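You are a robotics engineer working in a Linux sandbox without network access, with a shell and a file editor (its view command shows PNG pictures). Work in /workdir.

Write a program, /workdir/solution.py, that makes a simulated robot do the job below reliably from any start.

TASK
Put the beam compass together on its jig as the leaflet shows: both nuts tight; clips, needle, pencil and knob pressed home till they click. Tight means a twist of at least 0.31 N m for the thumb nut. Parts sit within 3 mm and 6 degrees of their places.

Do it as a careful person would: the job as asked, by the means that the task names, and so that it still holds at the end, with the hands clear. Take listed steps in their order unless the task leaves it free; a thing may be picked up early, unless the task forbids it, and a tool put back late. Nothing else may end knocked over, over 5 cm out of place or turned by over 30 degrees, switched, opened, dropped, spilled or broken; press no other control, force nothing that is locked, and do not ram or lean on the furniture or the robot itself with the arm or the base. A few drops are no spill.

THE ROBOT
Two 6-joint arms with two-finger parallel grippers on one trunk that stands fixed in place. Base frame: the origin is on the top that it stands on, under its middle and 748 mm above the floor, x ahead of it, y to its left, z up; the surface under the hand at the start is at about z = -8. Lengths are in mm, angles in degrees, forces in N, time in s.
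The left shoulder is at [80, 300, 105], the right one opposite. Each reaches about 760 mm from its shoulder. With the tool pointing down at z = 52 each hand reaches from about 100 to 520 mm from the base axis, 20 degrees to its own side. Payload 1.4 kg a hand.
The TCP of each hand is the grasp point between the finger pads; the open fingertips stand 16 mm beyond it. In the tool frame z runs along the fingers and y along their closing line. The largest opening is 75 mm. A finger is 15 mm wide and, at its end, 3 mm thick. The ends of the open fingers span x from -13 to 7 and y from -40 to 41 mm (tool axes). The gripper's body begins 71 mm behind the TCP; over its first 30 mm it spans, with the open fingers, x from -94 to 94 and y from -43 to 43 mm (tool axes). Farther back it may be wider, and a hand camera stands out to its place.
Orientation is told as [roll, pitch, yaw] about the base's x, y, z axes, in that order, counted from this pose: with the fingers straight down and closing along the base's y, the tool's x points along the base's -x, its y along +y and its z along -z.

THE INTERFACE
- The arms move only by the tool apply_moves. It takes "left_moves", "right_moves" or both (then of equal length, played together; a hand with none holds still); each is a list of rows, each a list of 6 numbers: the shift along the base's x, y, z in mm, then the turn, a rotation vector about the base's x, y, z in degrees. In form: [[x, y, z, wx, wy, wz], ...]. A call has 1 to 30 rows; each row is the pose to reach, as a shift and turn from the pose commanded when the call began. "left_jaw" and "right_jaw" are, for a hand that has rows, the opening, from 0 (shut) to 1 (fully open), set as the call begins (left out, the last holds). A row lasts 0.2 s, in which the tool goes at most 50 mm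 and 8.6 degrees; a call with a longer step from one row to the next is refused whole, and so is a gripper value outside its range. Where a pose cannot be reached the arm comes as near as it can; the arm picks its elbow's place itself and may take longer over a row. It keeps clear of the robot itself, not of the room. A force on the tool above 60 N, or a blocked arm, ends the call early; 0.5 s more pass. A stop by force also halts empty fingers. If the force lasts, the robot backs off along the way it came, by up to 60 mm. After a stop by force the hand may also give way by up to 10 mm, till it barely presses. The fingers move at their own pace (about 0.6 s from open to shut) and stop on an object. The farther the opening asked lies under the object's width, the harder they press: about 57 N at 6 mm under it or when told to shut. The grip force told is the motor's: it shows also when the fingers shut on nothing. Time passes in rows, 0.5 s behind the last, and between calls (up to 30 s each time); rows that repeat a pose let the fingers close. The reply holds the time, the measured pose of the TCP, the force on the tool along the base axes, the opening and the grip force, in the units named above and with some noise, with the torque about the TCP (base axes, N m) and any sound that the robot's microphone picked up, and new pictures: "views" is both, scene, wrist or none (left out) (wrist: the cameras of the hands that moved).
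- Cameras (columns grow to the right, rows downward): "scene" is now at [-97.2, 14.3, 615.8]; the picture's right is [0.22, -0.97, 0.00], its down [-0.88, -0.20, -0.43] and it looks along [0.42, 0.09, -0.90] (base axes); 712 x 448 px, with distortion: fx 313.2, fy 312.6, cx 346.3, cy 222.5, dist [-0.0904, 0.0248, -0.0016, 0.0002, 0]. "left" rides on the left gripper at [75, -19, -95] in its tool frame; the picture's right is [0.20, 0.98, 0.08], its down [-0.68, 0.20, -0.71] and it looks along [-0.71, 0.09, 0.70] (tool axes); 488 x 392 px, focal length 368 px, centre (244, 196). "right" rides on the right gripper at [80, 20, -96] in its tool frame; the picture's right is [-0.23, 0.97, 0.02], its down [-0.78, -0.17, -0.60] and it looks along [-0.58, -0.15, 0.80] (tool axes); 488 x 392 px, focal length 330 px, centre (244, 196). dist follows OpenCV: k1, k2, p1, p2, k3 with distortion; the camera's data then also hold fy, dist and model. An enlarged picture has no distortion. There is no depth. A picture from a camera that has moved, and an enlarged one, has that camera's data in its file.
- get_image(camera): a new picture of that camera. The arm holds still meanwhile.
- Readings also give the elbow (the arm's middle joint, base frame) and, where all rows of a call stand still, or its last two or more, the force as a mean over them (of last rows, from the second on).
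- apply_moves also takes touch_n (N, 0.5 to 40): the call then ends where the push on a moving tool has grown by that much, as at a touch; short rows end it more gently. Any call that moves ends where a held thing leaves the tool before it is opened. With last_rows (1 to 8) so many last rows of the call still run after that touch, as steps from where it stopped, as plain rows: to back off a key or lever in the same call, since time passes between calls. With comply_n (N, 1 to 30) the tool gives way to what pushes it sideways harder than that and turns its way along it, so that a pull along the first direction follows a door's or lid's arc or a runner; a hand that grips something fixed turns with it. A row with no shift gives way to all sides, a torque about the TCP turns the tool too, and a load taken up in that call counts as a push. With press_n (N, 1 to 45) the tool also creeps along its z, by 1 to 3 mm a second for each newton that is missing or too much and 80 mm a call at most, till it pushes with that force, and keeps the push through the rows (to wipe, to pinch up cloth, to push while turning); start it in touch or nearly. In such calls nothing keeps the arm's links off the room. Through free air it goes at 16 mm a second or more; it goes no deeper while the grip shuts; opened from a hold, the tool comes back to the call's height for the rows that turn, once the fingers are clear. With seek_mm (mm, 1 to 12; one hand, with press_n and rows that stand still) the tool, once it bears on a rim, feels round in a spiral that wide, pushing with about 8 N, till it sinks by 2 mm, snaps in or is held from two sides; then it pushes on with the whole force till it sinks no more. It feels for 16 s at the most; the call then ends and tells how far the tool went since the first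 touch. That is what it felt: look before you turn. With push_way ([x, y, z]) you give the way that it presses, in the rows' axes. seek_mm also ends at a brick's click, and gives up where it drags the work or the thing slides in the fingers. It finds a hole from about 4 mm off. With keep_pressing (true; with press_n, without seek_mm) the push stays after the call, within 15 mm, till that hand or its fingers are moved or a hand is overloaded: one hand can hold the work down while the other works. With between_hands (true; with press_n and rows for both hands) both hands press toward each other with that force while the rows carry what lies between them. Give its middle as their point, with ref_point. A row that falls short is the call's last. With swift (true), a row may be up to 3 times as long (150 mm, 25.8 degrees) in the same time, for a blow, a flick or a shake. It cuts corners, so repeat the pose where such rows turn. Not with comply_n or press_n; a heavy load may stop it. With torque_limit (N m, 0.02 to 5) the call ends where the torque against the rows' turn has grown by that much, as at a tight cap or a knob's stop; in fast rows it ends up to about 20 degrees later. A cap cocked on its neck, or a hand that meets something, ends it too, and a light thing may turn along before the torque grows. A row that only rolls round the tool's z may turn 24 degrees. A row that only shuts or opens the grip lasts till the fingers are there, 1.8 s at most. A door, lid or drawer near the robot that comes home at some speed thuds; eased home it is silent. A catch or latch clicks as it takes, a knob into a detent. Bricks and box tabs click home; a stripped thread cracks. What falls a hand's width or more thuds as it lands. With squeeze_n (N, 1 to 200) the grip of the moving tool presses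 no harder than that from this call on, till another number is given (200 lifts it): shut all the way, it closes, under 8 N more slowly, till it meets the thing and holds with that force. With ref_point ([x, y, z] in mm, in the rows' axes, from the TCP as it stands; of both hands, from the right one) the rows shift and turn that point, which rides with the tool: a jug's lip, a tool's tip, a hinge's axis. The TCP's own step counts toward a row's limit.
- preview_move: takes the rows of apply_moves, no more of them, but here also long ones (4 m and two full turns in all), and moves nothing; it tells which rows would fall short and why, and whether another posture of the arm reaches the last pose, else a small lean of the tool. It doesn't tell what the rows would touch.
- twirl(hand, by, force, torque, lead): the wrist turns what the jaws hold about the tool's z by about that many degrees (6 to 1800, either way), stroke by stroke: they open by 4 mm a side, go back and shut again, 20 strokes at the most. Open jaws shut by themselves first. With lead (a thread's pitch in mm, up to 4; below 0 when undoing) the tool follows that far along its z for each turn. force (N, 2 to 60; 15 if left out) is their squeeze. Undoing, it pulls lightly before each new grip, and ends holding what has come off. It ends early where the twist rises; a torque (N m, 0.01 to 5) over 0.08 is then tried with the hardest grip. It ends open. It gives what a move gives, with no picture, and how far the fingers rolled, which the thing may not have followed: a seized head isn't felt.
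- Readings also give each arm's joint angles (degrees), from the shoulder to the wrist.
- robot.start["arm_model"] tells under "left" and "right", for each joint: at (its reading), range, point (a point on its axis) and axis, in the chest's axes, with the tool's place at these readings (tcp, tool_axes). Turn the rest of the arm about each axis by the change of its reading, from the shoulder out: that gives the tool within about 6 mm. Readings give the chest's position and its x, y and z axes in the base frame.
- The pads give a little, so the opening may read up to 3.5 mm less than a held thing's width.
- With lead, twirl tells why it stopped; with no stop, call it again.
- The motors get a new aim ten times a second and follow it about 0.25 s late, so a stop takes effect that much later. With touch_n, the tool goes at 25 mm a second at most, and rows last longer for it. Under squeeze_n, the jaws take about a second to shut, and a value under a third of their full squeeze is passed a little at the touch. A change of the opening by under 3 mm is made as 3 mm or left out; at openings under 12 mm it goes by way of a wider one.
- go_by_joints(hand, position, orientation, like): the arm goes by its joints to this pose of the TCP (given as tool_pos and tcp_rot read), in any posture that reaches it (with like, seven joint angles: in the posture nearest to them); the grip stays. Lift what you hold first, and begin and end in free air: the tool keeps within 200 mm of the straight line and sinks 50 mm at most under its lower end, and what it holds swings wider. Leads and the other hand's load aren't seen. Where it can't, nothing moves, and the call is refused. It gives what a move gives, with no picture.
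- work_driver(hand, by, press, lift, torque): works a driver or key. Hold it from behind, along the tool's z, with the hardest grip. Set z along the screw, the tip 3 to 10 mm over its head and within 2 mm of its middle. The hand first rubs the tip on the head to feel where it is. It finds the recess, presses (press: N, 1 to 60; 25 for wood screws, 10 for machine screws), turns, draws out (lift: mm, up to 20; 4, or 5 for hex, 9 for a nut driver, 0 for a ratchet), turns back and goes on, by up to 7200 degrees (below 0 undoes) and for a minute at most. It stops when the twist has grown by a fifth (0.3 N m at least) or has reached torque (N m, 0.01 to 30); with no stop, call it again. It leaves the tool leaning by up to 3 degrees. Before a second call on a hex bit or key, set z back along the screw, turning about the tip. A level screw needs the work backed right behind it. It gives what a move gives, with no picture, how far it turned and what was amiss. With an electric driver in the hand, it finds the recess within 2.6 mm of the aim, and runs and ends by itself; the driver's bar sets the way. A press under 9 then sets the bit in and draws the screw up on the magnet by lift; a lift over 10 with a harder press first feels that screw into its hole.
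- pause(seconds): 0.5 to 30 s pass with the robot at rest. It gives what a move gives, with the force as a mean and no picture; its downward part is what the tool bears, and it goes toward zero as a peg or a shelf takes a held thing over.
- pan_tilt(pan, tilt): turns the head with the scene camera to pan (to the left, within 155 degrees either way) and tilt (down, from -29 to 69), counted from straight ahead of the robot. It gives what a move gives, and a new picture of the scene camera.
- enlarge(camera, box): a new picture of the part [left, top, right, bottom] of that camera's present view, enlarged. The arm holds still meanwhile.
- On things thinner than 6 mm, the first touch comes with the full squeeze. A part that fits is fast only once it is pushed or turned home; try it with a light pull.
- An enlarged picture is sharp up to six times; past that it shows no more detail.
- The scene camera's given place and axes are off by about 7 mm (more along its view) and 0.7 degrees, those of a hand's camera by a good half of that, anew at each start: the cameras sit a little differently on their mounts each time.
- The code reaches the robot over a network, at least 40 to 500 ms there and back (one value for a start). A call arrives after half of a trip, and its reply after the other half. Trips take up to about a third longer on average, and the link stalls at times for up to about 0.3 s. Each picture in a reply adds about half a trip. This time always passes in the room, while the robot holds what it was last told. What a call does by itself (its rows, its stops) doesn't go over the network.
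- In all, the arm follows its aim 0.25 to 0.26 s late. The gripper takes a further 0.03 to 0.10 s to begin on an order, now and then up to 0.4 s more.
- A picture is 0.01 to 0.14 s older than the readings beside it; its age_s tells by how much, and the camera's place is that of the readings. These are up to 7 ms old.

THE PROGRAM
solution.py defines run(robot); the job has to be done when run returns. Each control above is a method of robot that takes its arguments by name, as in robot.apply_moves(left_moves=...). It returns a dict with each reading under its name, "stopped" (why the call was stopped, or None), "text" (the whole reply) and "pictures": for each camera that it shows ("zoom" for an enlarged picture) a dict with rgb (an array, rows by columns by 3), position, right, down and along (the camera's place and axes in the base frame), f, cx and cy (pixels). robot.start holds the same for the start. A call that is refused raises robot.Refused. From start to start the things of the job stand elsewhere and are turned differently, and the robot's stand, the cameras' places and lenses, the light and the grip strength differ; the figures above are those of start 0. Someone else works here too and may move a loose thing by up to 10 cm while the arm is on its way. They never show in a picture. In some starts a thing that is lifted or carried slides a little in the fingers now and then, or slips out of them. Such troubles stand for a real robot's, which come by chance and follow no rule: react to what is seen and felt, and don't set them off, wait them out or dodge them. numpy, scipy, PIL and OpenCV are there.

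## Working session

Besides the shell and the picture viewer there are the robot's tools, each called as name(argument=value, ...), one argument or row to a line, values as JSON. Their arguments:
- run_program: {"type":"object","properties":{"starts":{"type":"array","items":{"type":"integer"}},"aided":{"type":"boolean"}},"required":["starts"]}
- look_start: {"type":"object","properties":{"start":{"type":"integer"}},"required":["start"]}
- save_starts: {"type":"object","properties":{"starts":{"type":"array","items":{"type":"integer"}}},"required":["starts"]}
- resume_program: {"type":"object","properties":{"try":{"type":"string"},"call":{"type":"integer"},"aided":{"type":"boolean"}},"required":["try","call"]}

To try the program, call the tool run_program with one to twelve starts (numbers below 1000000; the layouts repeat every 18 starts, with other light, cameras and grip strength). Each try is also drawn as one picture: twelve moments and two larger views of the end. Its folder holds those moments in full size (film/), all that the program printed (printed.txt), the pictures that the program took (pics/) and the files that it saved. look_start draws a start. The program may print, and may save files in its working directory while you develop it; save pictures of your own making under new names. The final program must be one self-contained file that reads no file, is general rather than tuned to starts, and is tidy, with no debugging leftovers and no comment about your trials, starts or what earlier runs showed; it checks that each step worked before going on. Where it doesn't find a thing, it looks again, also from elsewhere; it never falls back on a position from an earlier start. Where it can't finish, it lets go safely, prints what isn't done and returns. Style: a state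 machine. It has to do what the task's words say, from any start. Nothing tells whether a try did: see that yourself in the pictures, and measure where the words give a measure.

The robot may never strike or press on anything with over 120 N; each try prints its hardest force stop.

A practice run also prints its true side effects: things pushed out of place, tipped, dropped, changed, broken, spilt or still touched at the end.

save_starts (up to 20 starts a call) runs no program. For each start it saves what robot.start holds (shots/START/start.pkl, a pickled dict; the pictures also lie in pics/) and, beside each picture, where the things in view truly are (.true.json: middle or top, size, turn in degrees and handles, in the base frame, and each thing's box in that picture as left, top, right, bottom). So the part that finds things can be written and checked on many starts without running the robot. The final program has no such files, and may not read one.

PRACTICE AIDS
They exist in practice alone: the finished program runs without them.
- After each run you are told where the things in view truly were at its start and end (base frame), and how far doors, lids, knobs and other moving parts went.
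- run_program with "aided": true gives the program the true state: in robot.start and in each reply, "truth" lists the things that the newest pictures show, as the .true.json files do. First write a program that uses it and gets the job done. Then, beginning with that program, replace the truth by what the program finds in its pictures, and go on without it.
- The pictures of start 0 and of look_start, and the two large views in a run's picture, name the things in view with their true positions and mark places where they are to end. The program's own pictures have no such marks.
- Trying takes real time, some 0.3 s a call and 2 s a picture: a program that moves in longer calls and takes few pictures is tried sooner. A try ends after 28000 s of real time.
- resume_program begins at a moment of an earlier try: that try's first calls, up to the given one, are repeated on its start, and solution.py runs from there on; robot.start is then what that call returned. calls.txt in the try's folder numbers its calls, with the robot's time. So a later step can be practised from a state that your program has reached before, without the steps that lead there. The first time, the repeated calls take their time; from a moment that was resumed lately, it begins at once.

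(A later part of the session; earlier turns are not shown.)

```bash
cd /workdir && cat src/h_planner.py src/e_belief.py
```

```text
# --------------------------------------------------------------------------- choosing a grasp

PITCHES = np.arange(-180, 180, 7.5)
SKEWS = list(itertools.product((0, -18, 18), (0, -17, 17, -33, 33), (0, 3.5)))
RELEASE_TILTS = (0, -8, 8, -15, 15)
STOPOVER_SPOTS = {"jig": [(0, -44), (-120, -44), (120, -44)], "beam board": [(-15, -40), (-15, 30), (-15, 100)],
                  "head board": [(0, -45), (0, 45)]}
STOPOVER_COST = 6
KEPT_OFF_THE_FEET = (((-38, 0, -80), 137), ((80, 0, -120), 85))
PRESSING_SAG = 6
UNSURVEYED = Shape([box((150, 400), 300, (0, 60), "paper")], spacing=100)


@dataclass
class Move:
    """A hand takes a thing, with its tool at a pose that counts from the thing, and brings it to the target.

    There it does what the ending names, after which the thing has the pose of the place."""
    hand: str
    tool: np.ndarray
    width: float
    opening: float
    standoff: float
    cost: float
    target: np.ndarray = None
    place: np.ndarray = None
    ending: str = "insert"


@dataclass
class Options:
    """Tool poses, by variant and grip, for taking or giving a thing at one place, with the costs for each hand."""
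    tools: np.ndarray
    costs: np.ndarray
    spares: tuple = (20, 13, 8)
    leeway: object = 0.1
    neighbours: list = None
    openings: dict = field(default_factory=dict)

    def __post_init__(self):
        self.least = self.costs.min(axis=1)

    def charge(self, index, costs):
        self.costs[index] = costs
        self.least = self.costs.min(axis=1)


@lru_cache
def grips_of(kind, scale):
    """Tool poses in the thing's frame, with the width between the fingers and the way back that clears the thing."""
    tools, widths, standoffs = [], [], []
    for (point, axis, width, reach), side, pitch in itertools.product(kind.grips, (-1, 1), PITCHES):
        along = rotation(axis * pitch) @ (-Z if abs(axis[2]) < 0.5 else Y)
        position = np.array(point) * scale + along * (reach * scale - FINGERTIP - 2.5 * abs(math.sin(pitch * math.pi / 90)))
        tool = frame(position, np.c_[np.cross(side * axis, along), side * axis, along])
        inside = carry(inverse(tool), thinned(kind.shape.points, 200) * scale)
        standoff = FINGERTIP - inside[np.abs(inside[:, 0]) < 25, 2].min()
        if standoff < 55:
            tools, widths, standoffs = tools + [tool], widths + [width * scale], standoffs + [standoff + 6]
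    return np.array(tools), np.array(widths), np.array(standoffs)


def cheapest_route(taking, giving, toll):
    """The cost of up to three moves, and (role, hand, place, grip) of both ends of each; role 0 takes, 1 gives.

    Costs go by hand, place and grip. Place 0 is the start for taking and the goal for giving."""
    onward, levels = np.r_[0, np.full(giving.shape[1] - 1, np.inf)], []
    for _ in range(3):
        holding = giving + onward[:, None]
        lying = taking + holding.min(axis=1, keepdims=True)
        onward, levels = np.r_[0, lying.min(axis=(0, 2))[1:] + toll], [(lying, holding), *levels]
    total, place, route = lying[:, 0].min(), 0, []
    for lying, holding in levels:
        side, grip = np.unravel_index(lying[:, place].argmin(), lying[:, place].shape)
        route.append((0, side, place, grip))
        place = holding[side, :, grip].argmin()
        route.append((1, side, place, grip))
        if place == 0:
            break
    return total, route


class Planner:
    """Finds grasps on one thing that bring it to a goal, if need be by way of stopovers or of the other hand."""

    def __init__(self, room, thing, lift=0, shunned=()):
        self.room, self.belief, self.thing, self.lift, self.shunned = room, room.belief, thing, lift, shunned
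        self.pose, self.twins = self.belief.pose(thing), twins_of(thing.kind, self.belief.scale)
        self.grips, self.widths, self.standoffs = grips_of(thing.kind, round(self.belief.scale, 2))
        self.present = np.zeros(len(self.grips), bool)
        self.obstacles = room.obstacles(None, [thing], with_arm=False)
        self.supports = [each for each in self.belief.located() if each.name in STOPOVER_SPOTS]
        for board in self.supports[1:]:
            middle = self.belief.pose(board)[:3, 3]
            beyond = frame(middle, Z * math.copysign(90, middle[1] - room.table()[1, 3]))
            if UNSURVEYED.clearance(carry(inverse(beyond), room.eyes.corners(thing))).min() > 35:
                self.obstacles.append((UNSURVEYED, beyond, 1))

    def add_present_grip(self):
        grip = inverse(self.thing.pose)
        like = np.abs(self.twins[:, None] @ self.grips - grip)[..., :3].sum(axis=(2, 3)).min(axis=0).argmin()
        self.grips, self.present = np.vstack([self.grips, [grip]]), np.r_[self.present, True]
        self.widths, self.standoffs = (np.r_[each, each[like]] for each in (self.widths, self.standoffs))

    def strain(self, hand, tools, grips):
        """A cost of each tool pose, endless unless the arm also reaches it lifted and drawn back."""
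        poses = np.array([tools] * 3)
        poses[1, :, 2, 3] += self.lift
        poses[2, :, :3, 3] -= tools[:, :3, 2] * self.standoffs[grips, None]
        joints, margins = self.belief.joints_to_reach(hand, poses)
        margin, lean = margins.min(axis=0), np.degrees(np.arccos(np.clip(-tools[:, 2, 2], -1, 1)))
        cost = np.minimum(lean / 25, 2) * lean / 25 + (np.maximum(14 - margin, 0) / 7) ** 2
        cost += (joints[0, :, 5] / 100) ** 2 + (joints[0, :, 4] / 45) ** 4
        cost += ((self.grips[grips] @ (0, 0, FINGERTIP, 1))[:, 0] / 25) ** 2
        cost += 12 * np.maximum(tools[:, 2] @ self.room.eyes.mount[hand][:, 2] + 0.35, 0)
        for foot, (point, radius) in itertools.product(ARM_FOOT.values(), KEPT_OFF_THE_FEET):
            room = np.linalg.norm((tools[:, :3] @ (*point, 1) - foot)[:, :2], axis=1) - radius
            cost += np.where(room > 0, (np.maximum(24 - room, 0) / 7) ** 2, np.inf)
        for failed_hand, failed in self.shunned:
            cost += (failed_hand == hand) * 8 * np.exp(-np.sum((joints[0] - failed) ** 2, axis=1) / 25 ** 2)
        return np.where(margin > 3 * ~self.present[grips], cost, np.inf)

    def options(self, poses, extras=0, skews=SKEWS[:1], **limits):
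        """The options where the thing has one of these poses. A skewed grip is turned and drawn back at the tips."""
        skewed = np.array([frame(Z * (13 - back), (lean, 0, roll)) @ frame(-Z * 13) for lean, roll, back in skews])
        tools = (poses[:, None] @ self.grips @ skewed[:, None, None]).reshape(-1, len(self.grips), 4, 4)
        extras = (np.abs(skews) @ (0.15, 0.1, 0.5))[:, None] + extras + np.zeros(len(poses))
        upright = -tools[..., 2, 2] > np.where(tools[..., 2, 3] < 50, 0.55, -0.15)
        costs, (variants, grips) = np.full((2, *upright.shape), np.inf), np.nonzero(upright)
        for cost, hand in zip(costs, HANDS):
            cost[upright] = self.strain(hand, tools[upright], grips) + extras.flat[variants]
        return Options(tools, costs, **limits)

    def weigh_crowding(self, options, side):
        """Adds the nearness of other things to one hand's costs, with the best opening for each option."""
        hand, costs = HANDS[side], options.costs[side]
        index = np.nonzero(costs < 25)
        joints, widths = self.belief.joints_to_reach(hand, options.tools[index])[0], self.widths[index[1]]
        leeway = np.broadcast_to(options.leeway, len(self.grips))[index[1]]
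        best, openings = np.full(len(joints), np.inf), np.zeros(len(joints))

        def gaps_with(spare, hopeful):
            gaps = np.full(len(joints), -100.0)
            for some in (hopeful[k:k + 200] for k in range(0, len(hopeful), 200)):
                probes = self.room.hand_probes(hand, widths[some] + spare)
                gaps[some] = self.room.gaps(hand, joints[some], probes, self.obstacles, 5)
            return gaps

        gaps = shut = gaps_with(0, np.arange(len(joints)))
        for spare in options.spares[::-1]:
            gaps = np.minimum(gaps_with(spare, np.flatnonzero(0.5 - gaps < leeway)), shut)
            cost = np.minimum((np.maximum(5 - gaps, 0) / 2.5) ** 2, 4) + (options.spares[0] - spare) / 10
            cost += np.where(0.5 - gaps < leeway, 8 * np.maximum(0.5 - gaps, 0) / leeway, np.inf)
            best, openings = np.minimum(cost, best), np.where(cost < best, widths + spare, openings)
        if options.neighbours and len(joints):
            gaps = self.room.gaps(hand, joints, self.room.hand_probes(hand, openings), options.neighbours, 30)
            best += (np.maximum(30 - gaps, 0) / 8) ** 2
        crowding, options.openings[side] = np.full(costs.shape, np.inf), np.zeros(costs.shape)
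        crowding[index], options.openings[side][index] = best, openings
        options.charge(side, costs + crowding)

    def move(self, options, side, grip, *rest):
        variant = options.costs[side, :, grip].argmin()
        return Move(HANDS[side], inverse(self.pose) @ options.tools[variant, grip], self.widths[grip],
                    options.openings[side][variant, grip], self.standoffs[grip], *rest)

    def free_spots(self):
        """Poses in which the thing can stand on the jig's base or on a board, and whether that is the dark base."""
        kind, scale = self.thing.kind, self.belief.scale
        for support, turn in itertools.product(self.supports, kind.stands):
            top, place = support.kind.shape.solids[0].corners[:, 2].max(), self.belief.pose(support)
            for spot, yaw in itertools.product(STOPOVER_SPOTS[support.name], range(0, dict(kind.rests)[turn], 30)):
                pose = kind.resting(turn, yaw, np.r_[spot, top] * scale, scale)
                points = carry(pose, thinned(kind.shape.points, 100) * scale)
                if self.room.distances(carry(place, points + 9 * Z), self.obstacles, 9).min() > 8:
                    yield place @ pose, support.kind is JIG

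    def stopovers(self):
        """(pose, ending, options to take, options to give). A stubby thing rights itself when let go at a tilt."""
        kind, corners = self.thing.kind, self.thing.kind.shape.corners * self.belief.scale
        for pose, dark in self.free_spots():
            giving = taking = self.options(pose @ self.twins, dark * kind.stubby)
            if kind.stubby and pose[2, 2] > 0.9:
                poses = np.vstack([pose @ self.twins @ frame(turn=Y * tilt) for tilt in RELEASE_TILTS])
                poses[:, 2, 3] -= (corners @ poses[:, 2, :3].T).min(axis=0)
                giving = self.options(poses, np.repeat(np.abs(RELEASE_TILTS) / 8, len(self.twins)), spares=(11,))
            yield pose, "set_down", taking, giving

    def handovers(self):
        """Stopovers in the air, where the hands lean away from each other. Only the beam has room for both."""
        for ahead, yaw, roll in itertools.product((300, 360) * (self.thing.kind is BEAM), (-20, 0, 20), (-45, 45)):
            pose = frame((ahead, 0, 190), Z * yaw) @ frame(turn=X * roll)
            giving, taking = self.options(pose @ self.twins), self.options(pose @ self.twins)
            for options, side in ((giving, int(roll < 0)), (taking, int(roll > 0))):
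                options.charge(1 - side, np.inf)
                options.charge((side, options.tools[..., 1, 2] * (2 * side - 1) < 0.5), np.inf)
            yield pose, "hand_over", taking, giving

    def search(self, places, toll, reachable):
        """The first move of the cheapest route, or None. Crowding is weighed only where a route leads."""
        poses, endings, *roles = zip(*places)
        while True:
            total, route = cheapest_route(*(np.stack([each.least for each in role], axis=1) for role in roles), toll)
            if total == np.inf:
                return None
            ends = [(roles[role][place], side, grip) for role, side, place, grip in route]
            unweighed = [(options, side) for options, side, _ in ends if side not in options.openings]
            if unweighed:
                self.weigh_crowding(*unweighed[0])
                continue
            for options, side, grip in ends[int(self.present[ends[0][2]]):2]:
                variant = options.costs[side, :, grip].argmin()
                if not reachable(HANDS[side], options.tools[variant, grip]):
                    options.charge((side, variant, grip), np.inf)
                    break
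            else:
                move, place = self.move(*ends[0], total), route[1][2]
                move.target = options.tools[variant, grip] @ inverse(move.tool)
                move.place, move.ending = poses[place], endings[place]
                return move

    def first_move(self, goal, screwed, leeway, stops, reachable, giver=None):
        """How to begin bringing the thing to its goal, or None.

        The leeway allows for doubt about where it lies. A giver holds the thing out for the other hand."""
        holder = self.thing.carrier if self.thing.carrier in HANDS and not giver else None
        if holder:
            self.add_present_grip()

        def start(skews):
            options = self.options(self.pose @ self.twins, 0, skews, leeway=leeway)
            if holder:
                options.charge(..., np.inf)
                options.charge((HANDS.index(holder), 0, -1), 0)
                options.openings = dict.fromkeys((0, 1), np.zeros(options.costs.shape[1:]))
            if giver:
                options.charge(HANDS.index(giver), np.inf)
                options.neighbours = [(shape, pose, 1) for shape, pose in self.room.eyes.body(giver)]
            return options

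        end = self.options(goal @ self.twins, spares=(9,), leeway=np.where(self.present, 2.5, 0.1))
        if screwed:
            end.charge((..., np.abs(end.tools[..., 2, 0] + 0.19) > np.where(self.present, 0.33, 0.2)), np.inf)
            end.charge(..., end.costs + 10 * np.isinf(end.costs).mean(axis=1, keepdims=True) - 6)
        toll = STOPOVER_COST * (1 + stops)
        move = self.search([(goal, "insert", start(SKEWS[:1]), end)], toll, reachable)
        if move is None or move.cost > toll + 3:
            first = goal, "insert", start(SKEWS if self.thing.kind.stubby and not holder else SKEWS[:1]), end
            move = self.search([first, *self.stopovers(), *self.handovers()], toll, reachable)
        return move

    def pushing_grip(self, hand, neighbours):
        """The grip on the seated thing with which a hand pushes down best, keeping well off the neighbours."""
        self.pose = moved(self.pose, -Z * PRESSING_SAG)
        options, side = self.options(self.pose @ self.twins, spares=(20, 13), neighbours=neighbours), HANDS.index(hand)
        self.weigh_crowding(options, side)
        if options.least[side].min() == np.inf:
            raise Trouble(f"the {hand} hand finds no grip on the {self.thing.name}")
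        return self.move(options, side, options.least[side].argmin(), options.least[side].min())


# --------------------------------------------------------------------------- where everything is believed to be

LINK_MASSES = ((1, 1.47, (0, 0, 132)), (2, 0.98, (122, 0, 54)), (3, 0.47, (0, 0, -55)), (4, 0.4, (0, 0, 0)),
               (5, 0.7, (0, 0, -75)))
BACKLASH = np.array([0.14, 0.02, 0.02, 0.05, 0.07, 0.1])
JOINT_PLAY = np.array([0.08, 0.05, 0.06, 0.1, 0.12, 0.16])


@dataclass(eq=False)
class Thing:
    """A thing's pose counts from its carrier: a hand, another thing, or with none the base frame.

    While it has no pose, the search for it begins at the hint."""
    name: str
    kind: Kind
    carrier: object = None
    pose: np.ndarray = None
    hint: np.ndarray = field(default_factory=lambda: 320 * X)

    @property
    def located(self):
        return self.pose is not None and (self.carrier in (None, *HANDS) or self.carrier.located)


def spread(shift, turn):
    """Covariance of a pose from standard deviations in mm and degrees, each one number or three."""
    return np.diag(np.r_[np.broadcast_to(shift, 3), np.broadcast_to(turn, 3)] ** 2.0)


def twists(pose):
    """Maps a small shift and turn in the pose's own axes to the same motion about the base frame's origin."""
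    axes, matrix = pose[:3, :3], np.zeros((6, 6))
    matrix[:3, :3] = matrix[3:, 3:] = axes
    matrix[:3, 3:] = np.radians(np.cross(pose[:3, 3], axes.T).T)
    return matrix


def joint_loads(hand, joints):
    """The torque of the arm's weight about each joint, in N m."""
    frames, loads = link_frames(hand, joints), np.zeros(np.shape(joints))
    axes = joint_axes(frames)
    for link, mass, middle in LINK_MASSES:
        lever = (frames[..., link, :3, :] @ (*middle, 1))[..., None, :] - frames[..., :6, :3, 3]
        torques = 0.00981 * mass * (axes[..., 1] * lever[..., 0] - axes[..., 0] * lever[..., 1])
        loads[..., :link + 1] += torques[..., :link + 1]
    return loads


def turned_spread(axes, covariance):
    both = np.kron(np.eye(2), axes)
    return both @ covariance @ both.T


class Belief:
    """One Kalman filter over the kit's size, the errors of the arms and cameras, and the poses of all things."""

    def __init__(self, things):
        self.things, self.slots, self.joints, self.links, self.placed = things, {}, {}, {}, {}
        unknowns = [("scale", [0.045], 1), ("scene", [5, 5, 9, 0.6, 0.6, 0.6], 0)]
        for hand in HANDS:
            unknowns += [((hand, "foot"), [5, 5, 5, 0.8, 0.8, 0.1], 0), ((hand, "joints"), [1.5, 1.5, 2, 3, 2, 3], 0),
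                         ((hand, "sag"), [0, 0.06, 0.08, 0.3, 0.4, 0], [0, 0.05, 0.1, 0.2, 0.7, 0]),
                         ((hand, "play"), JOINT_PLAY, 0), ((hand, "camera"), [2.6, 2.6, 4.6, 0.35, 0.35, 0.35], 0)]
        for thing in things:
            unknowns += [(thing, np.ones(6), 0), ((thing, "size"), [0.001 + 0.08 / thing.kind.shape.radius], 0)]
        self.values = np.concatenate([np.broadcast_to(value, len(sigma)) for _, sigma, value in unknowns]) * 1.0
        self.covariance = np.diag(np.concatenate([sigma for _, sigma, _ in unknowns]) ** 2)
        for (name, sigma, _), end in zip(unknowns, np.cumsum([len(sigma) for _, sigma, _ in unknowns])):
            self.slots[name] = slice(end - len(sigma), end)
        self.first_values, self.first_covariance = self.values.copy(), self.covariance.copy()

    @property
    def scale(self):
        return self.values[0]

    def size(self, thing):
        return self.scale if thing.kind.scaled else 1.0

    def located(self):
        return [thing for thing in self.things if thing.located]

    def loosen(self, name, covariance):
        self.covariance[self.slots[name], self.slots[name]] += covariance

    def freedom(self, thing, shift, turn):
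        """Covariance of a thing's unseen motion, in its own axes.

        One that rests hardly tilts, and a flat one in the jaws only slides along them."""
        if thing.carrier not in HANDS:
            return turned_spread(self.pose(thing)[:3, :3].T, spread(shift, (0.2 * turn, 0.2 * turn, turn)))
        if thing.kind.flat:
            return turned_spread(thing.pose[:3, :3].T, spread((shift, 0.05, shift), (0.05, turn, 0.05)))
        return spread(shift, turn)

    def stir(self, thing, shift, turn):
        self.loosen(thing, self.freedom(thing, shift, turn))

    def forget_errors(self, hand):
        slot = slice(self.slots[hand, "foot"].start, self.slots[hand, "camera"].stop)
        self.values[slot], self.placed = self.first_values[slot], {}
        self.covariance[slot], self.covariance[:, slot] = self.first_covariance[slot], self.first_covariance[:, slot]

    def doubt_errors(self, hand, share):
        """Takes back some trust in what has been learnt about an arm."""
        for name in ("foot", "joints", "sag"):
            slot = self.slots[hand, name]
            self.loosen((hand, name), share ** 2 * self.first_covariance[slot, slot])

    def read_joints(self, hand, joints):
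        """Takes new joint readings. The farther the arm went, the more of its small errors are forgotten."""
        travel = np.abs(joints - self.joints.get(hand, joints))
        self.joints[hand], self.placed = joints, {}
        self.links[hand] = np.clip(self.links.get(hand, joints), joints - BACKLASH, joints + BACKLASH)
        slot, kept = self.slots[hand, "play"], 0.95 * np.exp(-travel / 0.7 - travel.max() / 30)
        self.values[slot] *= kept
        self.covariance[slot] *= kept[:, None]
        self.covariance[:, slot] *= kept
        self.loosen((hand, "play"), np.diag((1 - kept ** 2) * JOINT_PLAY ** 2))
        self.loosen((hand, "joints"), np.diag(travel * 0.006 ** 2))
        self.loosen((hand, "foot"), spread(0.02, 0.001) * travel.max())

    def corrected(self, pose, slopes, name):
        """A pose with one of the filter's corrections applied, and its twist per unit of each unknown."""
        slot, slopes = self.slots[name], slopes + np.zeros((6, len(self.values)))
        pose = pose @ frame(self.values[slot][:3], self.values[slot][3:])
        slopes[:, slot] = twists(pose)
        return pose, slopes

    def joint_errors(self, hand, joints):
        offset, sag, play = (self.values[self.slots[hand, name]] for name in ("joints", "sag", "play"))
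        return offset + sag * joint_loads(hand, joints) + play

    def footing(self, hand):
        """The motion that takes an arm from where it is meant to stand to where it does, with slopes."""
        foot, slopes = self.corrected(frame(ARM_FOOT[hand]), 0, (hand, "foot"))
        return foot @ frame(-ARM_FOOT[hand]), slopes

    def frames(self, hand, joints):
        """The true frames of the links and the tool at these joint readings."""
        return self.footing(hand)[0] @ link_frames(hand, joints + self.joint_errors(hand, joints))

    def true_tool(self, hand, joints):
        frames, slopes = self.frames(hand, joints), self.footing(hand)[1]
        for name, factor in (("joints", 1), ("play", 1), ("sag", joint_loads(hand, joints))):
            slopes[:, self.slots[hand, name]] = joint_slopes(frames, 0) * factor
        return frames[6], slopes

    def place(self, what):
        """Pose and slopes of a hand's tool or of a thing."""
        if what not in self.placed:
            if what is None:
                self.placed[what] = np.eye(4), np.zeros((6, len(self.values)))
            elif what in HANDS:
                self.placed[what] = self.true_tool(what, self.links[what])
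            else:
                pose, slopes = self.place(what.carrier)
                self.placed[what] = self.corrected(pose @ what.pose, slopes, what)
        return self.placed[what]

    def pose(self, what):
        return self.place(what)[0]

    def camera(self, name, mount):
        """Pose and slopes of a camera; its mount is the pose that is read, on the tool or in the base frame."""
        if name == "scene":
            return self.corrected(mount, 0, name)
        pose, slopes = self.place(name)
        return self.corrected(pose @ mount, slopes, (name, "camera"))

    def joints_to_reach(self, hand, goals):
        """The joint readings at which the tool truly stands at the goals, and how far they are from their limits."""
        joints, stretch = joints_for(hand, inverse(self.footing(hand)[0]) @ goals)
        joints = joints - self.joint_errors(hand, joints - self.values[self.slots[hand, "joints"]])
        margins = np.minimum(joints - JOINT_RANGE[:, 0], JOINT_RANGE[:, 1] - joints).min(axis=-1)
        return joints, np.minimum(margins, stretch / 2)

    def put(self, thing, pose, covariance, carrier=None):
        """Starts afresh with a thing; pose and covariance are in the carrier's axes."""
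        slot = self.slots[thing]
        thing.carrier, thing.pose, self.placed = carrier, pose, {}
        self.values[slot] = self.covariance[slot] = self.covariance[:, slot] = 0
        self.loosen(thing, turned_spread(pose[:3, :3].T, covariance))

    def lose(self, thing):
        if thing.located:
            thing.hint = self.pose(thing)[:3, 3]
        thing.carrier, thing.pose, self.placed = None, None, {}

    def hand_over(self, thing, carrier):
        """Lets a thing ride with another carrier from now on."""
        (pose, slopes), (base, base_slopes) = self.place(thing), self.place(carrier)
        change = np.eye(len(self.values))
        change[self.slots[thing]] = np.linalg.solve(twists(pose), slopes - base_slopes)
        self.covariance = change @ self.covariance @ change.T
        self.values[self.slots[thing]] = 0
        thing.carrier, thing.pose, self.placed = carrier, inverse(base) @ pose, {}

    def relative(self, viewer, what):
        """A thing or tool as seen from a viewer's pose and slopes, in units of its nominal size, with slopes."""
        (eye, eye_slopes), (pose, slopes) = viewer, self.place(what)
        seen = inverse(eye) @ pose
        slopes = np.linalg.solve(twists(frame(pose[:3, 3], eye[:3, :3])), slopes - eye_slopes)
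        if what not in HANDS:
            size = self.size(what) + self.values[self.slots[what, "size"]]
            seen[:3, 3] /= size
            slopes[:3, self.slots[what, "size"].start] -= seen[:3, 3]
            slopes[:3, self.slots["scale"].start] -= seen[:3, 3] * what.kind.scaled
            slopes[:3] /= size
        return seen, slopes

    def doubt(self, slopes):
        return slopes @ self.covariance @ slopes.T

    def absorb(self, predict, sighting):
        """Takes in a sighting; predict gives the pose that it is about, with slopes, by the present values."""
        soften = np.linalg.inv(np.eye(6) + sighting.information @ spread(0.05, 0.03))
        information, pull, before = soften @ sighting.information, soften @ sighting.pull, self.values
        for _ in range(3):
            seen, slopes = predict()
            gain = self.covariance @ slopes.T @ np.linalg.inv(np.eye(6) + information @ self.doubt(slopes))
            news = step_between(seen, sighting.pose) + slopes @ (self.values - before)
            values = before + gain @ (information @ news + pull)
            change, self.values, self.placed = np.abs(values - self.values).max(), values, {}
            if change < 0.5:
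                break
        self.covariance = self.covariance - gain @ information @ slopes @ self.covariance
        self.covariance = (self.covariance + self.covariance.T) / 2
        for thing in self.located():
            slot = self.slots[thing]
            thing.pose = thing.pose @ frame(self.values[slot][:3], self.values[slot][3:])
            self.values[slot] = 0
```

```bash
cd /workdir && cat src/f_eyes.py; cat dev/mk.sh dev/lg.sh dev/rg.sh dev/ov.py; ls dev exp
```

```text
# --------------------------------------------------------------------------- looking

CELL = 200
CELLS = [np.array([x, y, 0.0]) for x in (200, 400, 600) for y in range(-500, 701, CELL)]
BEYOND_DOUBT, SURE, FOUND, SEEN = 0.76, 0.66, 0.58, 0.5


def camera_pose(data):
    left, _, right = np.linalg.svd(np.c_[data["right"], data["down"], data["along"]])
    return frame(data["position"], left @ right)


def white_of(rgb):
    """The camera's colour cast, from the greyish pixels of a picture."""
    pixels, white = np.float32(rgb[::4, ::4]), np.ones(3, np.float32)
    for limit in (0.1, 0.05, 0.04):
        _, saturation, brightness = hue_saturation_brightness(pixels / white)
        grey = pixels[(saturation < limit) & (brightness > 65) & (brightness < 235)]
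        if len(grey) > 200:
            white = np.median(grey / grey.mean(axis=1, keepdims=True), axis=0)
    return white


def cells_near(point):
    return sorted(CELLS, key=lambda cell: length((cell - point)[:2]))


def distinct(guesses, kind, angle, most):
    """The best of (score, pose) that lie apart or differ by more than an angle."""
    kept = []
    for score, pose in sorted(guesses, key=lambda each: -each[0]):
        if all(length(carry(pose - other, kind.shape.middle)) > 20
               or length(step_between(nearest_twin(kind, pose, other, 1), other)[3:]) > angle for _, other in kept):
            kept.append((score, pose))
        if len(kept) == most:
            break
    return kept


def best_span(values):
    """The run of values with the greatest sum."""
    sums = np.r_[0, np.cumsum(values)]
    end = max(np.argmax(sums - np.minimum.accumulate(sums)), 1)
    return slice(np.argmin(sums[:end]), end)


class Eyes:
    """Takes pictures, finds things in them and tells the belief."""

    def __init__(self, link, belief):
        self.link, self.belief = link, belief
        self.lens = dict(link.reading["pictures"])
        self.white = {camera: white_of(data["rgb"]) for camera, data in self.lens.items()}
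        self.mount = {hand: inverse(link.tool(hand)) @ camera_pose(self.lens[hand]) for hand in HANDS}
        self.mount["scene"] = camera_pose(self.lens["scene"])

    def turn_head(self, point):
        offset = point - self.mount["scene"][:3, 3]
        pan, tilt = np.degrees([math.atan2(offset[1], offset[0]), math.atan2(-offset[2], length(offset[:2]))])
        self.lens["scene"] = self.link.call("pan_tilt", pan=float(pan), tilt=float(min(tilt, 66)))["pictures"]["scene"]
        self.mount["scene"] = camera_pose(self.lens["scene"])

    def balance(self, camera):
        self.white[camera] = white_of(self.link.call("get_image", camera=camera)["pictures"][camera]["rgb"])

    def pixels(self, camera, points):
        """Where points lie in a camera's plain picture, and its pixels per mm there."""
        lens = self.lens[camera]
        seen = carry(inverse(self.belief.camera(camera, self.mount[camera])[0]), np.atleast_2d(points))
        depth = np.maximum(seen[:, 2:], 30)
        flat = seen[:, :2] / depth
        (k1, k2), square = lens.get("dist", (0, 0))[:2], np.minimum(np.sum(flat ** 2, axis=1, keepdims=True), 2)
        return flat * (1 + k1 * square + k2 * square ** 2) * lens["f"] + (lens["cx"], lens["cy"]), lens["f"] / depth

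    def snap(self, camera, points, border):
        """An enlarged picture of the points, with a border of so many mm."""
        size = np.array(self.lens[camera]["rgb"].shape[1::-1])
        pixels, per_mm = self.pixels(camera, points)
        if camera == "scene" and np.any(np.abs(pixels - size / 2) + border * per_mm > size / 2):
            self.turn_head(np.atleast_2d(points).mean(axis=0))
            pixels, per_mm = self.pixels(camera, points)
        low, high = np.clip([(pixels - border * per_mm).min(axis=0), (pixels + border * per_mm).max(axis=0)], 0, size)
        half = size / 2 * np.clip(((high - low) / size).max(), 1 / 6, 1)
        middle = np.clip((low + high) / 2, half, size - half)
        reply = self.link.call("enlarge", camera=camera, box=[round(v) for v in np.r_[middle - half, middle + half]])
        return Picture(camera, reply["pictures"]["zoom"], self.white[camera], self.mount[camera])

    def viewer(self, picture):
        return self.belief.camera(picture.camera, picture.mount)

    def body(self, hand):
        """(shape, pose) of the pieces of an arm, the fingers first."""
        tool, frames = self.belief.pose(hand), self.belief.frames(hand, self.belief.links[hand])
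        pieces = [(shape, tool @ frame(Y * side * self.link.opening(hand) / 2)) for side, shape in FINGERS.items()]
        pieces += [(shape, tool if link == 6 else frames[link]) for link, shape in ARM_BODY.items()]
        return pieces + [(CAMERA_BODY, tool @ self.mount[hand])]

    def screens(self, picture, thing, pose):
        """What may stand between the camera and a thing that has this pose before it."""
        eye, size = inverse(self.viewer(picture)[0]), self.belief.size(thing)
        bodies = [(other.kind.shape, self.belief.pose(other), self.belief.size(other), 0.5)
                  for other in self.belief.located() if other is not thing]
        for hand in HANDS:
            own = hand == picture.camera
            bodies += [(shape, place, 1, (0.7 if own else 1.5) if k < 2 else 5)
                       for k, (shape, place) in enumerate(self.body(hand)[:2 if own else None])]
        target, screens = carry(pose, thing.kind.shape.middle) * size, []
        for shape, place, scale, grown in bodies:
            seen = eye @ place
            middle = carry(seen, shape.middle * scale)
            nearest = target * np.clip(middle @ target / (target @ target), 0, 1)
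            if length(middle - nearest) < shape.radius * scale + thing.kind.shape.radius * size + 15:
                screens.append((shape, np.diag([1 / scale] * 3 + [1]) @ inverse(seen) @ np.diag([size] * 3 + [1]), grown))
        return screens

    def corners(self, thing):
        return carry(self.belief.pose(thing), thing.kind.shape.corners * self.belief.size(thing))

    def sight(self, picture, thing, slack=(0.1, 0.05)):
        expected, slopes = self.belief.relative(self.viewer(picture), thing)
        doubt = self.belief.doubt(slopes) + turned_spread(expected[:3, :3], self.belief.freedom(thing, *slack))
        return track(picture, thing.kind.shape, expected, doubt, self.screens(picture, thing, expected))

    def observe(self, picture, thing):
        """Looks for a thing near where it is believed to be. True if seen, False if missing, None if out of sight."""
        sighting, radius = self.sight(picture, thing), thing.kind.shape.radius
        if sighting is None or sighting.share * radius < 2.5:
            return None
        if sighting.score < SURE:
            slack = 3, min(6, 200 / radius)
            shifted = self.sight(picture, thing, slack)
            if shifted and shifted.score > max(sighting.score, SEEN) + 0.08 and shifted.share > min(0.35, 10 / radius):
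                self.belief.stir(thing, *slack)
                if thing.kind is JIG and picture.camera in HANDS:
                    self.belief.doubt_errors(picture.camera, 0.15)
                sighting = shifted
        if sighting.score < SEEN:
            return False if sighting.share > 0.3 else None
        self.belief.absorb(lambda: self.belief.relative(self.viewer(picture), thing), sighting)
        return True

    def look(self, camera, things, points=None, border=15):
        """Takes one picture of the points, or else of the things, and observes each thing."""
        points = np.vstack([self.corners(thing) for thing in things]) if points is None else points
        picture = self.snap(camera, points, border)
        return [self.observe(picture, thing) for thing in things]

    def look_at_fingers(self, hand):
        """Learns how a hand's camera sits on it, from the fingers in its picture."""
        opening = self.link.opening(hand)
        shape = Shape(finger_solids(opening, 1) + finger_solids(opening, -1), spacing=1)
        tips = [(0, side * opening / 2, z) for side in (-1, 1) for z in (-20, FINGERTIP)]
        picture = self.snap(hand, carry(self.belief.pose(hand), tips), 14)
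        expected, slopes = self.belief.relative(self.viewer(picture), hand)
        sighting = track(picture, shape, expected, self.belief.doubt(slopes) + spread(0.1, 0.05), [])
        if sighting is None or sighting.edges < SEEN:
            return False
        self.belief.absorb(lambda: self.belief.relative(self.viewer(picture), hand), sighting)
        return True


class Finder:
    """Searches pictures for things whose place is not known."""

    def __init__(self, eyes, jig):
        self.eyes, self.belief, self.jig, self.tiles = eyes, eyes.belief, jig, {}

    def claimed(self, picture, thing):
        """The areas of a picture that show the thing's look-alikes."""
        eye, areas = inverse(self.eyes.viewer(picture)[0]), []
        for other in self.belief.located():
            alike = thing.kind.grips and set(other.kind.shape.paints) & set(thing.kind.shape.paints)
            if other is not thing and (alike or other.kind in (LEAFLET, JIG) or other.carrier):
                pose, size = eye @ self.belief.pose(other), self.belief.size(other) + 0.08 * (other.kind is LEAFLET)
                solids = [carry(pose, solid.corners * size) for solid in other.kind.shape.solids[other.kind is JIG:]]
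                areas += [picture.project(corners) for corners in solids if corners[:, 2].min() > 30]
        return areas

    def grounded(self, picture, thing, pose):
        """The pose, slid along the line of sight onto the jig's base if it is seen against that."""
        if not (thing.kind.grips and self.jig.located):
            return pose
        base, to_jig = JIG.shape.solids[0], inverse(self.belief.pose(self.jig))
        corners = carry(to_jig @ pose, thing.kind.shape.corners * self.belief.scale) / self.belief.scale
        sight = pose[:3, 3] - self.eyes.viewer(picture)[0][:3, 3]
        shift = sight / sight[2] * (base.corners[:, 2].max() - corners[:, 2].min())
        off_middle = corners.mean(axis=0) + to_jig[:3, :3] @ shift - base.middle
        return moved(pose, shift * self.belief.scale) if np.all(np.abs(off_middle[:2]) < base.half[:2]) else pose

    def guesses(self, picture, thing, spot, rests, reach, heading=None):
        """(score, pose in the base frame) of clearly different ways in which a thing may lie near a spot."""
        kind, eye, claimed = thing.kind, self.eyes.viewer(picture)[0], self.claimed(picture, thing)
        unsure = kind.scaled and self.belief.covariance[0, 0] > 0.02 ** 2
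        doubt, found = turned_spread(eye[:3, :3].T, spread((1, 1, 0.01), 0.001)), []
        pixels = reach * picture.focal / max(carry(inverse(eye), spot)[2], 100)
        for size in (0.95, 1, 1.05) if unsure else (self.belief.size(thing),):
            poses = [kind.resting(turn, yaw, spot, size) for turn, span in rests
                     for yaw in np.arange(0, span, np.clip(400 / kind.shape.radius, 3, 15))]
            poses = [inverse(eye) @ pose for pose in poses if heading is None or abs(pose[:3, 0] @ heading) > 0.99]
            poses = [frame(pose[:3, 3] / size, pose[:3, :3]) for pose in poses]
            found += [(score, eye @ frame(pose[:3, 3] * size, pose[:3, :3]))
                      for score, pose in search(picture, kind.crown or kind.shape, poses, doubt, pixels, (), claimed)]
        return distinct(found, kind, 25, 7)

    def suppose(self, thing, pose):
        """Begins with a rough pose. A board lies on the same table as the jig, and the beam on one of its faces."""
        base = self.jig if self.jig.located and thing is not self.jig else None
        pose, doubt = inverse(self.belief.pose(base)) @ pose, spread((8, 8, 6), min(8, 280 / thing.kind.shape.radius))
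        if thing.kind is BEAM:
            roll = math.degrees(math.atan2(pose[2, 1], pose[2, 2]))
            pose = pose @ frame(8 * Z, X * (90 * round(roll / 90) - roll)) @ frame(-8 * Z)
            doubt = turned_spread(pose[:3, :3], spread(8, (0.4, 2, 2)))
        elif not thing.kind.grips:
            pose[2, 3] *= base is None
            doubt = spread((8, 8, 0.3 if base else 6), (0.05, 0.05, 3))
        self.belief.put(thing, pose, doubt, base)
        self.belief.hand_over(thing, None)

    def test(self, picture, thing, pose):
        """The score and the fitted pose of a guess."""
        self.suppose(thing, pose)
        sighting, thing.pose = self.eyes.sight(picture, thing), None
        if sighting is None or sighting.share < 0.25:
            return 0, pose
        score = sighting.score - 0.3 * max(0.6 - sighting.share, 0) - 0.5 * max(0.35 - sighting.ends, 0)
        if not thing.kind.grips:
            return score, pose
        pose = self.eyes.viewer(picture)[0] @ frame(sighting.pose[:3, 3] * self.belief.scale, sighting.pose[:3, :3])
        corners = carry(inverse(self.belief.pose(self.jig)) @ pose, thing.kind.shape.corners * self.belief.scale)
        afloat = corners[:, 2].min() - (24 if thing.kind.shape.radius > 50 else 14)
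        on_jig = JIG.shape.clearance(corners * (1, 1, 0) + 15 * Z).min() < 5
        return score - 0.03 * max(afloat, 0) * (not on_jig), pose

    def examine(self, camera, thing, pose):
        """Takes a close look at a guess, trying all ways of lying there. Gives the best score, pose and picture."""
        kind, corners = thing.kind, carry(pose, thing.kind.shape.corners * self.belief.size(thing))
        picture = self.eyes.snap(camera, corners, 30)
        spot = np.r_[carry(pose, kind.shape.middle)[:2], corners[:, 2].min()]
        others = self.guesses(picture, thing, spot, kind.leanings(), 20, pose[:3, 0] if kind.shape.radius > 100 else None)
        tests = [self.test(picture, thing, start) for start in [pose] + [start for _, start in others]]
        order = np.argsort([-score - 0.04 * (k == 0) for k, (score, _) in enumerate(tests)])
        return *self.test(picture, thing, tests[order[0]][1]), picture

    def accept(self, thing, score, pose, picture):
        thing.pose = None
        if score > FOUND:
            self.suppose(thing, pose)
            self.eyes.observe(picture, thing)
        return score > FOUND

    def confirm(self, camera, thing):
        """Sees a thing again near its believed place, a small one on whatever face, or else forgets that place."""
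        pose = self.belief.pose(thing)
        if thing.kind.shape.radius > 50 and self.eyes.look(camera, [thing], border=30) == [True]:
            return True
        self.belief.lose(thing)
        return self.accept(thing, *self.examine(camera, thing, pose))

    def trace_board(self, board):
        """Finds a plain board, whose size is not fixed, as the rectangle that holds the most of its colour."""
        picture = self.eyes.snap("scene", board.hint, 220)
        eye, scale, best = inverse(self.eyes.viewer(picture)[0]), self.belief.scale, 1000
        wood = np.float32(likeness(hue_saturation_brightness(picture.blurred(1)), "pine", False)) - 0.55
        for thing in self.belief.located():
            area = cv2.convexHull(np.int32(picture.project(carry(eye, self.eyes.corners(thing)))))
            cv2.fillConvexPoly(wood, area, -0.05 if thing.kind.grips else -0.3)
        ticks = np.arange(-220, 221, 2)
        for yaw in range(90):
            pose = frame(board.hint, Z * yaw)
            grids = [np.stack(np.broadcast_arrays(ticks[:, None], ticks, z), axis=-1) for z in (0, 8)]
            flat = np.minimum(*(cv2.remap(wood, np.float32(picture.project(carry(eye @ pose, grid))), None,
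                                          cv2.INTER_LINEAR, borderValue=-1) for grid in grids))
            ys = best_span(cv2.blur(flat, (1, 60)).max(axis=0))
            for _ in range(2):
                xs = best_span(flat[:, ys].sum(axis=1))
                ys = best_span(flat[xs].sum(axis=0))
            if flat[xs, ys].sum() > best:
                best, (across, along) = flat[xs, ys].sum(), np.array(flat[xs, ys].shape) / scale
                board.kind = Kind(Shape([slab(across, (-along, along), (1, 8), "pine")]), [(UPRIGHT, 180)])
                self.suppose(board, pose @ frame((ticks[xs].mean(), ticks[ys].mean(), 0)))
        if board.located:
            self.eyes.observe(picture, board)

    def tile(self, camera, cell, radius):
        key = camera, *cell[:2], radius
        if key not in self.tiles:
            self.tiles[key] = self.eyes.snap(camera, cell, radius)
        return self.tiles[key]

    def candidates(self, camera, thing, cells):
        """The likeliest poses of a thing in some cells of the table."""
        kind, found = thing.kind, []
        floor = (self.belief.pose(self.jig)[2, 3] if self.jig.located else -5) + 6 * bool(kind.grips)
        for cell, rest in itertools.product(cells, kind.rests):
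            picture = self.tile(camera, cell + Z * floor, 170 if kind.shape.radius < 100 else 280)
            found += [(score, self.grounded(picture, thing, pose))
                      for score, pose in self.guesses(picture, thing, cell + Z * floor, [rest], 0.7 * CELL)]
        return [pose for _, pose in distinct(found, kind, 10 if kind.shape.radius > 100 else 180, 5)]

    def find(self, camera, thing, cells, likely=(), refuted=()):
        """Tries the likely poses, then searches cells of the table, the first few first, sparing refuted spots."""
        def examined(poses):
            return (self.examine(camera, thing, pose) for pose in poses
                    if all(length((carry(pose, thing.kind.shape.middle) - spot)[:2]) > 20 for spot in refuted))

        results = [(0, None, None), *((score + 0.1, *rest) for score, *rest in examined(likely))]
        for some in filter(None, (cells[:4], cells[4:9], cells[9:])):
            if max(result[0] for result in results) > SURE:
                break
            for result in examined(self.candidates(camera, thing, some)):
                results.append(result)
                if result[0] > BEYOND_DOUBT:
                    break
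        return self.accept(thing, *max(results, key=lambda result: result[0]))
#!/bin/bash
# usage: dev/mk.sh script.py [RESUME path]
cd /workdir; (cat src/*.py dev/harness.py; echo "RESUME='$2'"; cat $1) > solution.py; python3 -m py_compile solution.py
for d in runs/*; do n=${d#runs/}; [[ ${n:0:3} > 011 ]] && rm -rf $d/pics; done; true
#!/bin/bash
# lg.sh run pattern-to-drop
d=$(python3 -c "import sys;sys.path.insert(0,'/workdir/dev');from ov import rundir;print(rundir('$1'))"); grep -Ev "${2:-xxxx}" $d/log.txt | sed 's/\. / /g; s/\.\]/]/g; s/  */ /g; s/\[ /[/g; s/ \]/]/g; s/-0\([] ]\)/0\1/g' | cut -c1-${3:-170}
#!/bin/bash
# rg.sh run from to [drop] [width]
/workdir/dev/lg.sh $1 "${4:-nudge|CHECKP}" ${5:-120} | awk -v a=$2 -v b=$3 '$1>=a && $1<=b' | cut -d' ' -f1,3-
import sys,glob,cv2,numpy as np,os
# ov.py run(prefix or -) cols width calls...   (a-b ranges)
def rundir(p): return sorted(glob.glob('/workdir/runs/*'))[-1] if p=='-' else sorted(glob.glob('/workdir/runs/'+p.replace(':','*start')+('*' if ':' not in p else '')))[-1]
if __name__=='__main__':
    d=rundir(sys.argv[1]); cols=int(sys.argv[2]); w=int(sys.argv[3]); fs=[]
    for a in sys.argv[4:]:
        lo,_,hi=a.partition('-'); fs+=[f for n in range(int(lo),int(hi or lo)+1) for f in glob.glob(f'{d}/ov/{n:04d}.jpg')]
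    h=int(w*.8); ims=[]
    for f in fs:
        im=cv2.imread(f); H,W=im.shape[:2]; c=max(0,(W-int(H/.8))//2); im=cv2.resize(im[:,c:W-c],(w,h),interpolation=cv2.INTER_AREA); im=np.uint8(255*(im/255.)**.8); cv2.putText(im,os.path.basename(f)[:4],(2,12),0,.45,(0,255,255)); ims.append(im)
    ims+=[ims[0]*0]*(-len(ims)%cols); cv2.imwrite('/workdir/tmp/a.png',np.vstack([np.hstack(ims[i:i+cols]) for i in range(0,len(ims),cols)]))
dev:
ed.py
full.py
harness.py
lg.sh
mk.sh
off.py
ov.py
res.py
rg.sh
t_press.py
t_self.py
x1.py
x2.py
x3.py
x4.py
x5.py
x6.py
x7.py
x8.py

exp:
al.py
c1.py
d1.py
d2.py
d3.py
d4.py
e1.py
e2.py
e3.py
e4.py
e5.py
e6.py
e7.py
fit0.py
g1.py
g2.py
g3.py
j1.py
j2.py
j3.py
k1.py
k2.py
lib0.py
p0.py
p1.py
p2.py
p3.py
pl.py
pv.py
self.py
self2.py
self3.py
sv.py
t.py
why.py
```

```bash
cd /workdir && cat dev/harness.py dev/full.py dev/res.py; ls runs | tail -12
```

```text
# ===================== development harness (not part of the final program)
import pickle, os, sys, time, traceback, re
np.set_printoptions(precision=2, suppress=True, linewidth=200)
class Dev: calls=0; file=None; link=None; truth={}; last=None; job=None
def log(*a):
    if Dev.file is None: Dev.file=open('log.txt','w',buffering=1)
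    print(f"{Dev.calls} {Dev.link.reading['time_s'] if Dev.link else 0:.0f}s",*a,file=Dev.file)
_call=Link.call
def call(self,name,**k):
    Dev.link=self; Dev.calls+=1
    try: r=_call(self,name,**k)
    except Trouble as e: log('REFUSED',e); raise
    for t in r.get('truth') or []: Dev.truth[t['name'],tuple(t.get('centre',()))]=dict(t,call=Dev.calls)
    if name=='preview_move' and 'short' in r['text']: log('  preview',r['text'][:330].replace('\n',' | '))
    if name not in('enlarge','get_image','preview_move'):
        extra=[l for l in r['text'].split('\n') if l and not re.match(r'(time_s|left_|right_|chest|head pan|truth|.*joints allow)',l)]
        if r['stopped'] or (extra and name!='pan_tilt') or name in('twirl',) or 'sound' in r: log('  CALL',name,{a:b for a,b in k.items() if 'moves' not in a},' | '.join(extra)[:400])
    return r
Link.call=call
_sight=Eyes.sight
def sight(self,pic,t,*a):
    s=_sight(self,pic,t,*a); Dev.sights=getattr(Dev,'sights',[])[-3:]+[s]; return s
Eyes.sight=sight
_observe=Eyes.observe
def observe(self,pic,t):
    Dev.sights=[]; B=self.belief; M0,S0=B.relative(self.viewer(pic),t); D0=B.doubt(S0); r=_observe(self,pic,t); M,_=B.relative(self.viewer(pic),t)
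    d=step_between(M0,M)
    log('   see',pic.camera,t.name,r,' '.join(f'[{s.score:.2f} e{s.edges:.2f} c{s.colour:.2f} sh{s.share:.2f} su{s.surprise:.0f}]' for s in Dev.sights if s),f'd {length(d[:3]):.1f}mm {length(d[3:]):.1f}deg')
    if DUMP: 
        os.makedirs('dump',exist_ok=True); sh={id(v):k for k,v in _shared().items()}
        pickle.dump(dict(camera=pic.camera,white=pic.white,f=pic.focal,c=pic.centre+.5,jpg=cv2.imencode('.jpg',pic.rgb[...,::-1],[1,95,cv2.IMWRITE_JPEG_SAMPLING_FACTOR,cv2.IMWRITE_JPEG_SAMPLING_FACTOR_444])[1],kind=sh[id(t.kind)],M0=M0,M=M,doubt=D0,ok=r,best=max(filter(None,Dev.sights),key=lambda s:s.score).pose if any(Dev.sights) else None,
            screens=[(_shapes()[id(a)],b,c) for a,b,c in self.screens(pic,t,M0)]),open(f'dump/{Dev.calls:04d}_{t.name.replace(" ","")}.pkl','wb'))
    if OVERLAYS:
        if not hasattr(pic,'ov'): pic.ov=pic.rgb.copy(); pic.n=Dev.calls
        o=Outline(pic,t.kind.shape,M,self.screens(pic,t,M),600); q=np.round(o.pixels).astype(int)
        for dx,dy in((0,0),(1,0),(0,1),(1,1)): pic.ov[q[:,1]+dy,q[:,0]+dx]=(0,255,0) if r else (255,0,255)
        os.makedirs('ov',exist_ok=True); cv2.imwrite(f'ov/{pic.n:04d}.jpg',pic.ov[...,::-1])
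    return r
Eyes.observe=observe
OVERLAYS=True; DUMP=False
def _shapes(): return {**{id(v.shape):k+'.shape' for k,v in globals().items() if isinstance(v,Kind)},**{id(v):f'FINGERS[{k}]' for k,v in FINGERS.items()},**{id(v):f'ARM_BODY[{k}]' for k,v in ARM_BODY.items()},id(CAMERA_BODY):'CAMERA_BODY'}
def _shared(): return {k:v for k,v in globals().items() if isinstance(v,(Kind,Shape)) or (isinstance(v,type) and v.__module__==Kind.__module__)}
def checkpoint(job,tag):
    ids={id(v):k for k,v in _shared().items()}; ids[id(job.link.robot)]='robot'; ids[id(job.finder.tiles)]='tiles'
    class P(pickle.Pickler):
        def persistent_id(s,o): return ids.get(id(o))
    os.makedirs('ck',exist_ok=True)
    with open(f'ck/{Dev.calls}.pkl','wb') as f: P(f).dump((job,Dev.calls,Dev.truth))
    log('CHECKPOINT',tag,f'cpu {time.process_time():.0f}')
def restore(path,robot):
    class U(pickle.Unpickler):
        def persistent_load(s,k): return robot if k=='robot' else {} if k=='tiles' else globals()[k]
    job,Dev.calls,Dev.truth=U(open(path,'rb')).load(); Dev.link=job.link
    if 'hand' not in job.__dict__: job.hand=job.hands[job.move.hand if job.move else 'left']
    return job
def photo(job,cam,point,border,tag=''):
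    p=job.eyes.snap(cam,np.array(point,float),border); os.makedirs('ov',exist_ok=True); cv2.imwrite(f'ov/{Dev.calls:04d}.jpg',p.rgb[...,::-1]); log('photo',cam,tag)
def watcher(J,hand,point,dist=260):
    v=J.hands[hand].viewpoints(point,dist); cams=J.belief.frames(hand,v)[:,6]@J.eyes.mount[hand]; other=J.hands[HANDS[hand=='left']].arm.pose[:3,3]
    d=np.linalg.norm(J.belief.frames(hand,v)[:,6,:2,3]-other[:2],axis=1)-0.5*cams[:,2,3]; J.hands[hand].arm.travel(v[d.argmax()],75)
def run(robot):
    try: main(robot)
    except Exception: log('\n'.join(l for l in traceback.format_exc().split('\n') if not l.startswith('    '))); print('crashed')
    log('END cpu',round(time.process_time()))
    if QUIET: robot.pan_tilt(pan=0,tilt=-29)
QUIET=True
def aim(self,look,miss,allowed,tries):
    def m():
        s,p=miss(); ax=unit(allowed.T); log('  miss',ax@s,'F',self.link.force(self.name)); Dev.n+=1; return s,p
    Dev.n=0; r=_aim(self,look,m,allowed,tries)
    if tries>5 or r>1: log(' aim',Dev.n,round(r,1))
    return r
_aim=Hand.aim; Hand.aim=aim
def _wrap(name):
    f=getattr(Job,name)
    def g(J):
        if name in('choose_step','insert','press','brace','screw','recover','set_down','hand_over','carry','inspect','take'): checkpoint(J,name+(' '+J.step.part if J.todo else ''))
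        t=time.process_time(); step=J.step if J.todo else None
        try: r=f(J)
        except Trouble as e:
            log('TROUBLE',name,e); Dev.troubles=getattr(Dev,'troubles',0)+1
            if Dev.troubles>MAXTROUBLE: raise RuntimeError('too many')
            raise
        if name=='survey': log('SURVEY',round(J.belief.scale,3),*[f"{t.name}{carry(J.belief.pose(t),t.kind.shape.middle).round() if t.located else ' MISSING'}" for t in J.things.values()])
        if name=='inspect':
            for s in STEPS: log('FINAL',s.part,J.assembly.offset(s).round(1))
        if name in('plan','approach','brace','press','hand_over') and J.move: m=J.move; log('PLAN',step.part,m.hand,m.ending,f'cost {m.cost:.1f} open {m.opening:.0f} lean {angle_between((J.belief.pose(J.part)@m.tool)[:3,2],-Z):.0f}/{angle_between((m.target@m.tool)[:3,2],-Z) if m.target is not None else 0:.0f} cpu {time.process_time()-t:.1f}')
        if name in('insert','verify','place'): log(name.upper(),step.part,J.assembly.offset(step).round(1))
        return r
    g.__name__=name; setattr(Job,name,g)
MAXTROUBLE=8
def examine(self,c,t,p):
    r=_examine(self,c,t,p); log('  exam',c,t.name,round(r[0],2),carry(r[1],t.kind.shape.middle).round(),'up',r[1][2,:3].round(1)); return r
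_examine=Finder.examine; Finder.examine=examine
for _s in State:
    if _s.value and hasattr(Job,_s.value): _wrap(_s.value)
def wind(self,step,g):
    a=self.arm.joints[5]; h=self.assembly.height(step); r=_wind(self,step,g); log(' wind',round(h,1),round(a-self.arm.joints[5]),r); return r
_wind=Hand.wind; Hand.wind=wind
def push(self,q,f):
    p=self.pose; r=_push(self,q,f); log('  push',self.hand[0],f.round(),'F',self.link.force(self.hand).round(),self.link.moment(self.hand).round(1),'d',step_between(p,self.pose).round(1),self.link.clicked); return r
_push=Arm.push; Arm.push=push
def dip(self,point,depth,*a):
    z=self.pose[2,3]; _dip(self,point,depth,*a); log(' dip',round(depth,1),round(z-self.pose[2,3],1),self.link.force(self.hand))
_dip=Arm.dip; Arm.dip=dip
def nudge(self,steps):
    q=self.motors.copy(); _nudge(self,steps); log('  nudge',steps,'got',self.motors-q)
_nudge=Arm.nudge; Arm.nudge=nudge
def follow(self,way,pace,*a,**k):
    q=self.joints.copy(); lags={w:l.copy() for w,l in self.lags.items()}; _follow(self,way,pace,*a,**k)
    if k.get('free',True):
        with open('lags.txt','a') as f: print(*np.r_[HANDS.index(self.hand),pace,self.joints,joint_loads(self.hand,self.joints),self.ways,way[-1]-(way[-2] if len(way)>1 else q),np.where(self.ways>0,lags[1],lags[-1])+(way[-1]-self.joints)*self.ways].round(2),file=f)
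_follow=Arm.follow; Arm.follow=follow
def main(robot):
    global QUIET
    Job(robot).run(); QUIET=False
def main(robot):
    global QUIET
    J=restore(RESUME,robot); J.todo=STEPS[12-len(J.todo):]; J.run(); QUIET=False
031_start6
032_start6
033_start4
034_start5
035_start11
035_start12
035_start13
035_start14
035_start15
035_start16
035_start17
035_start9
```

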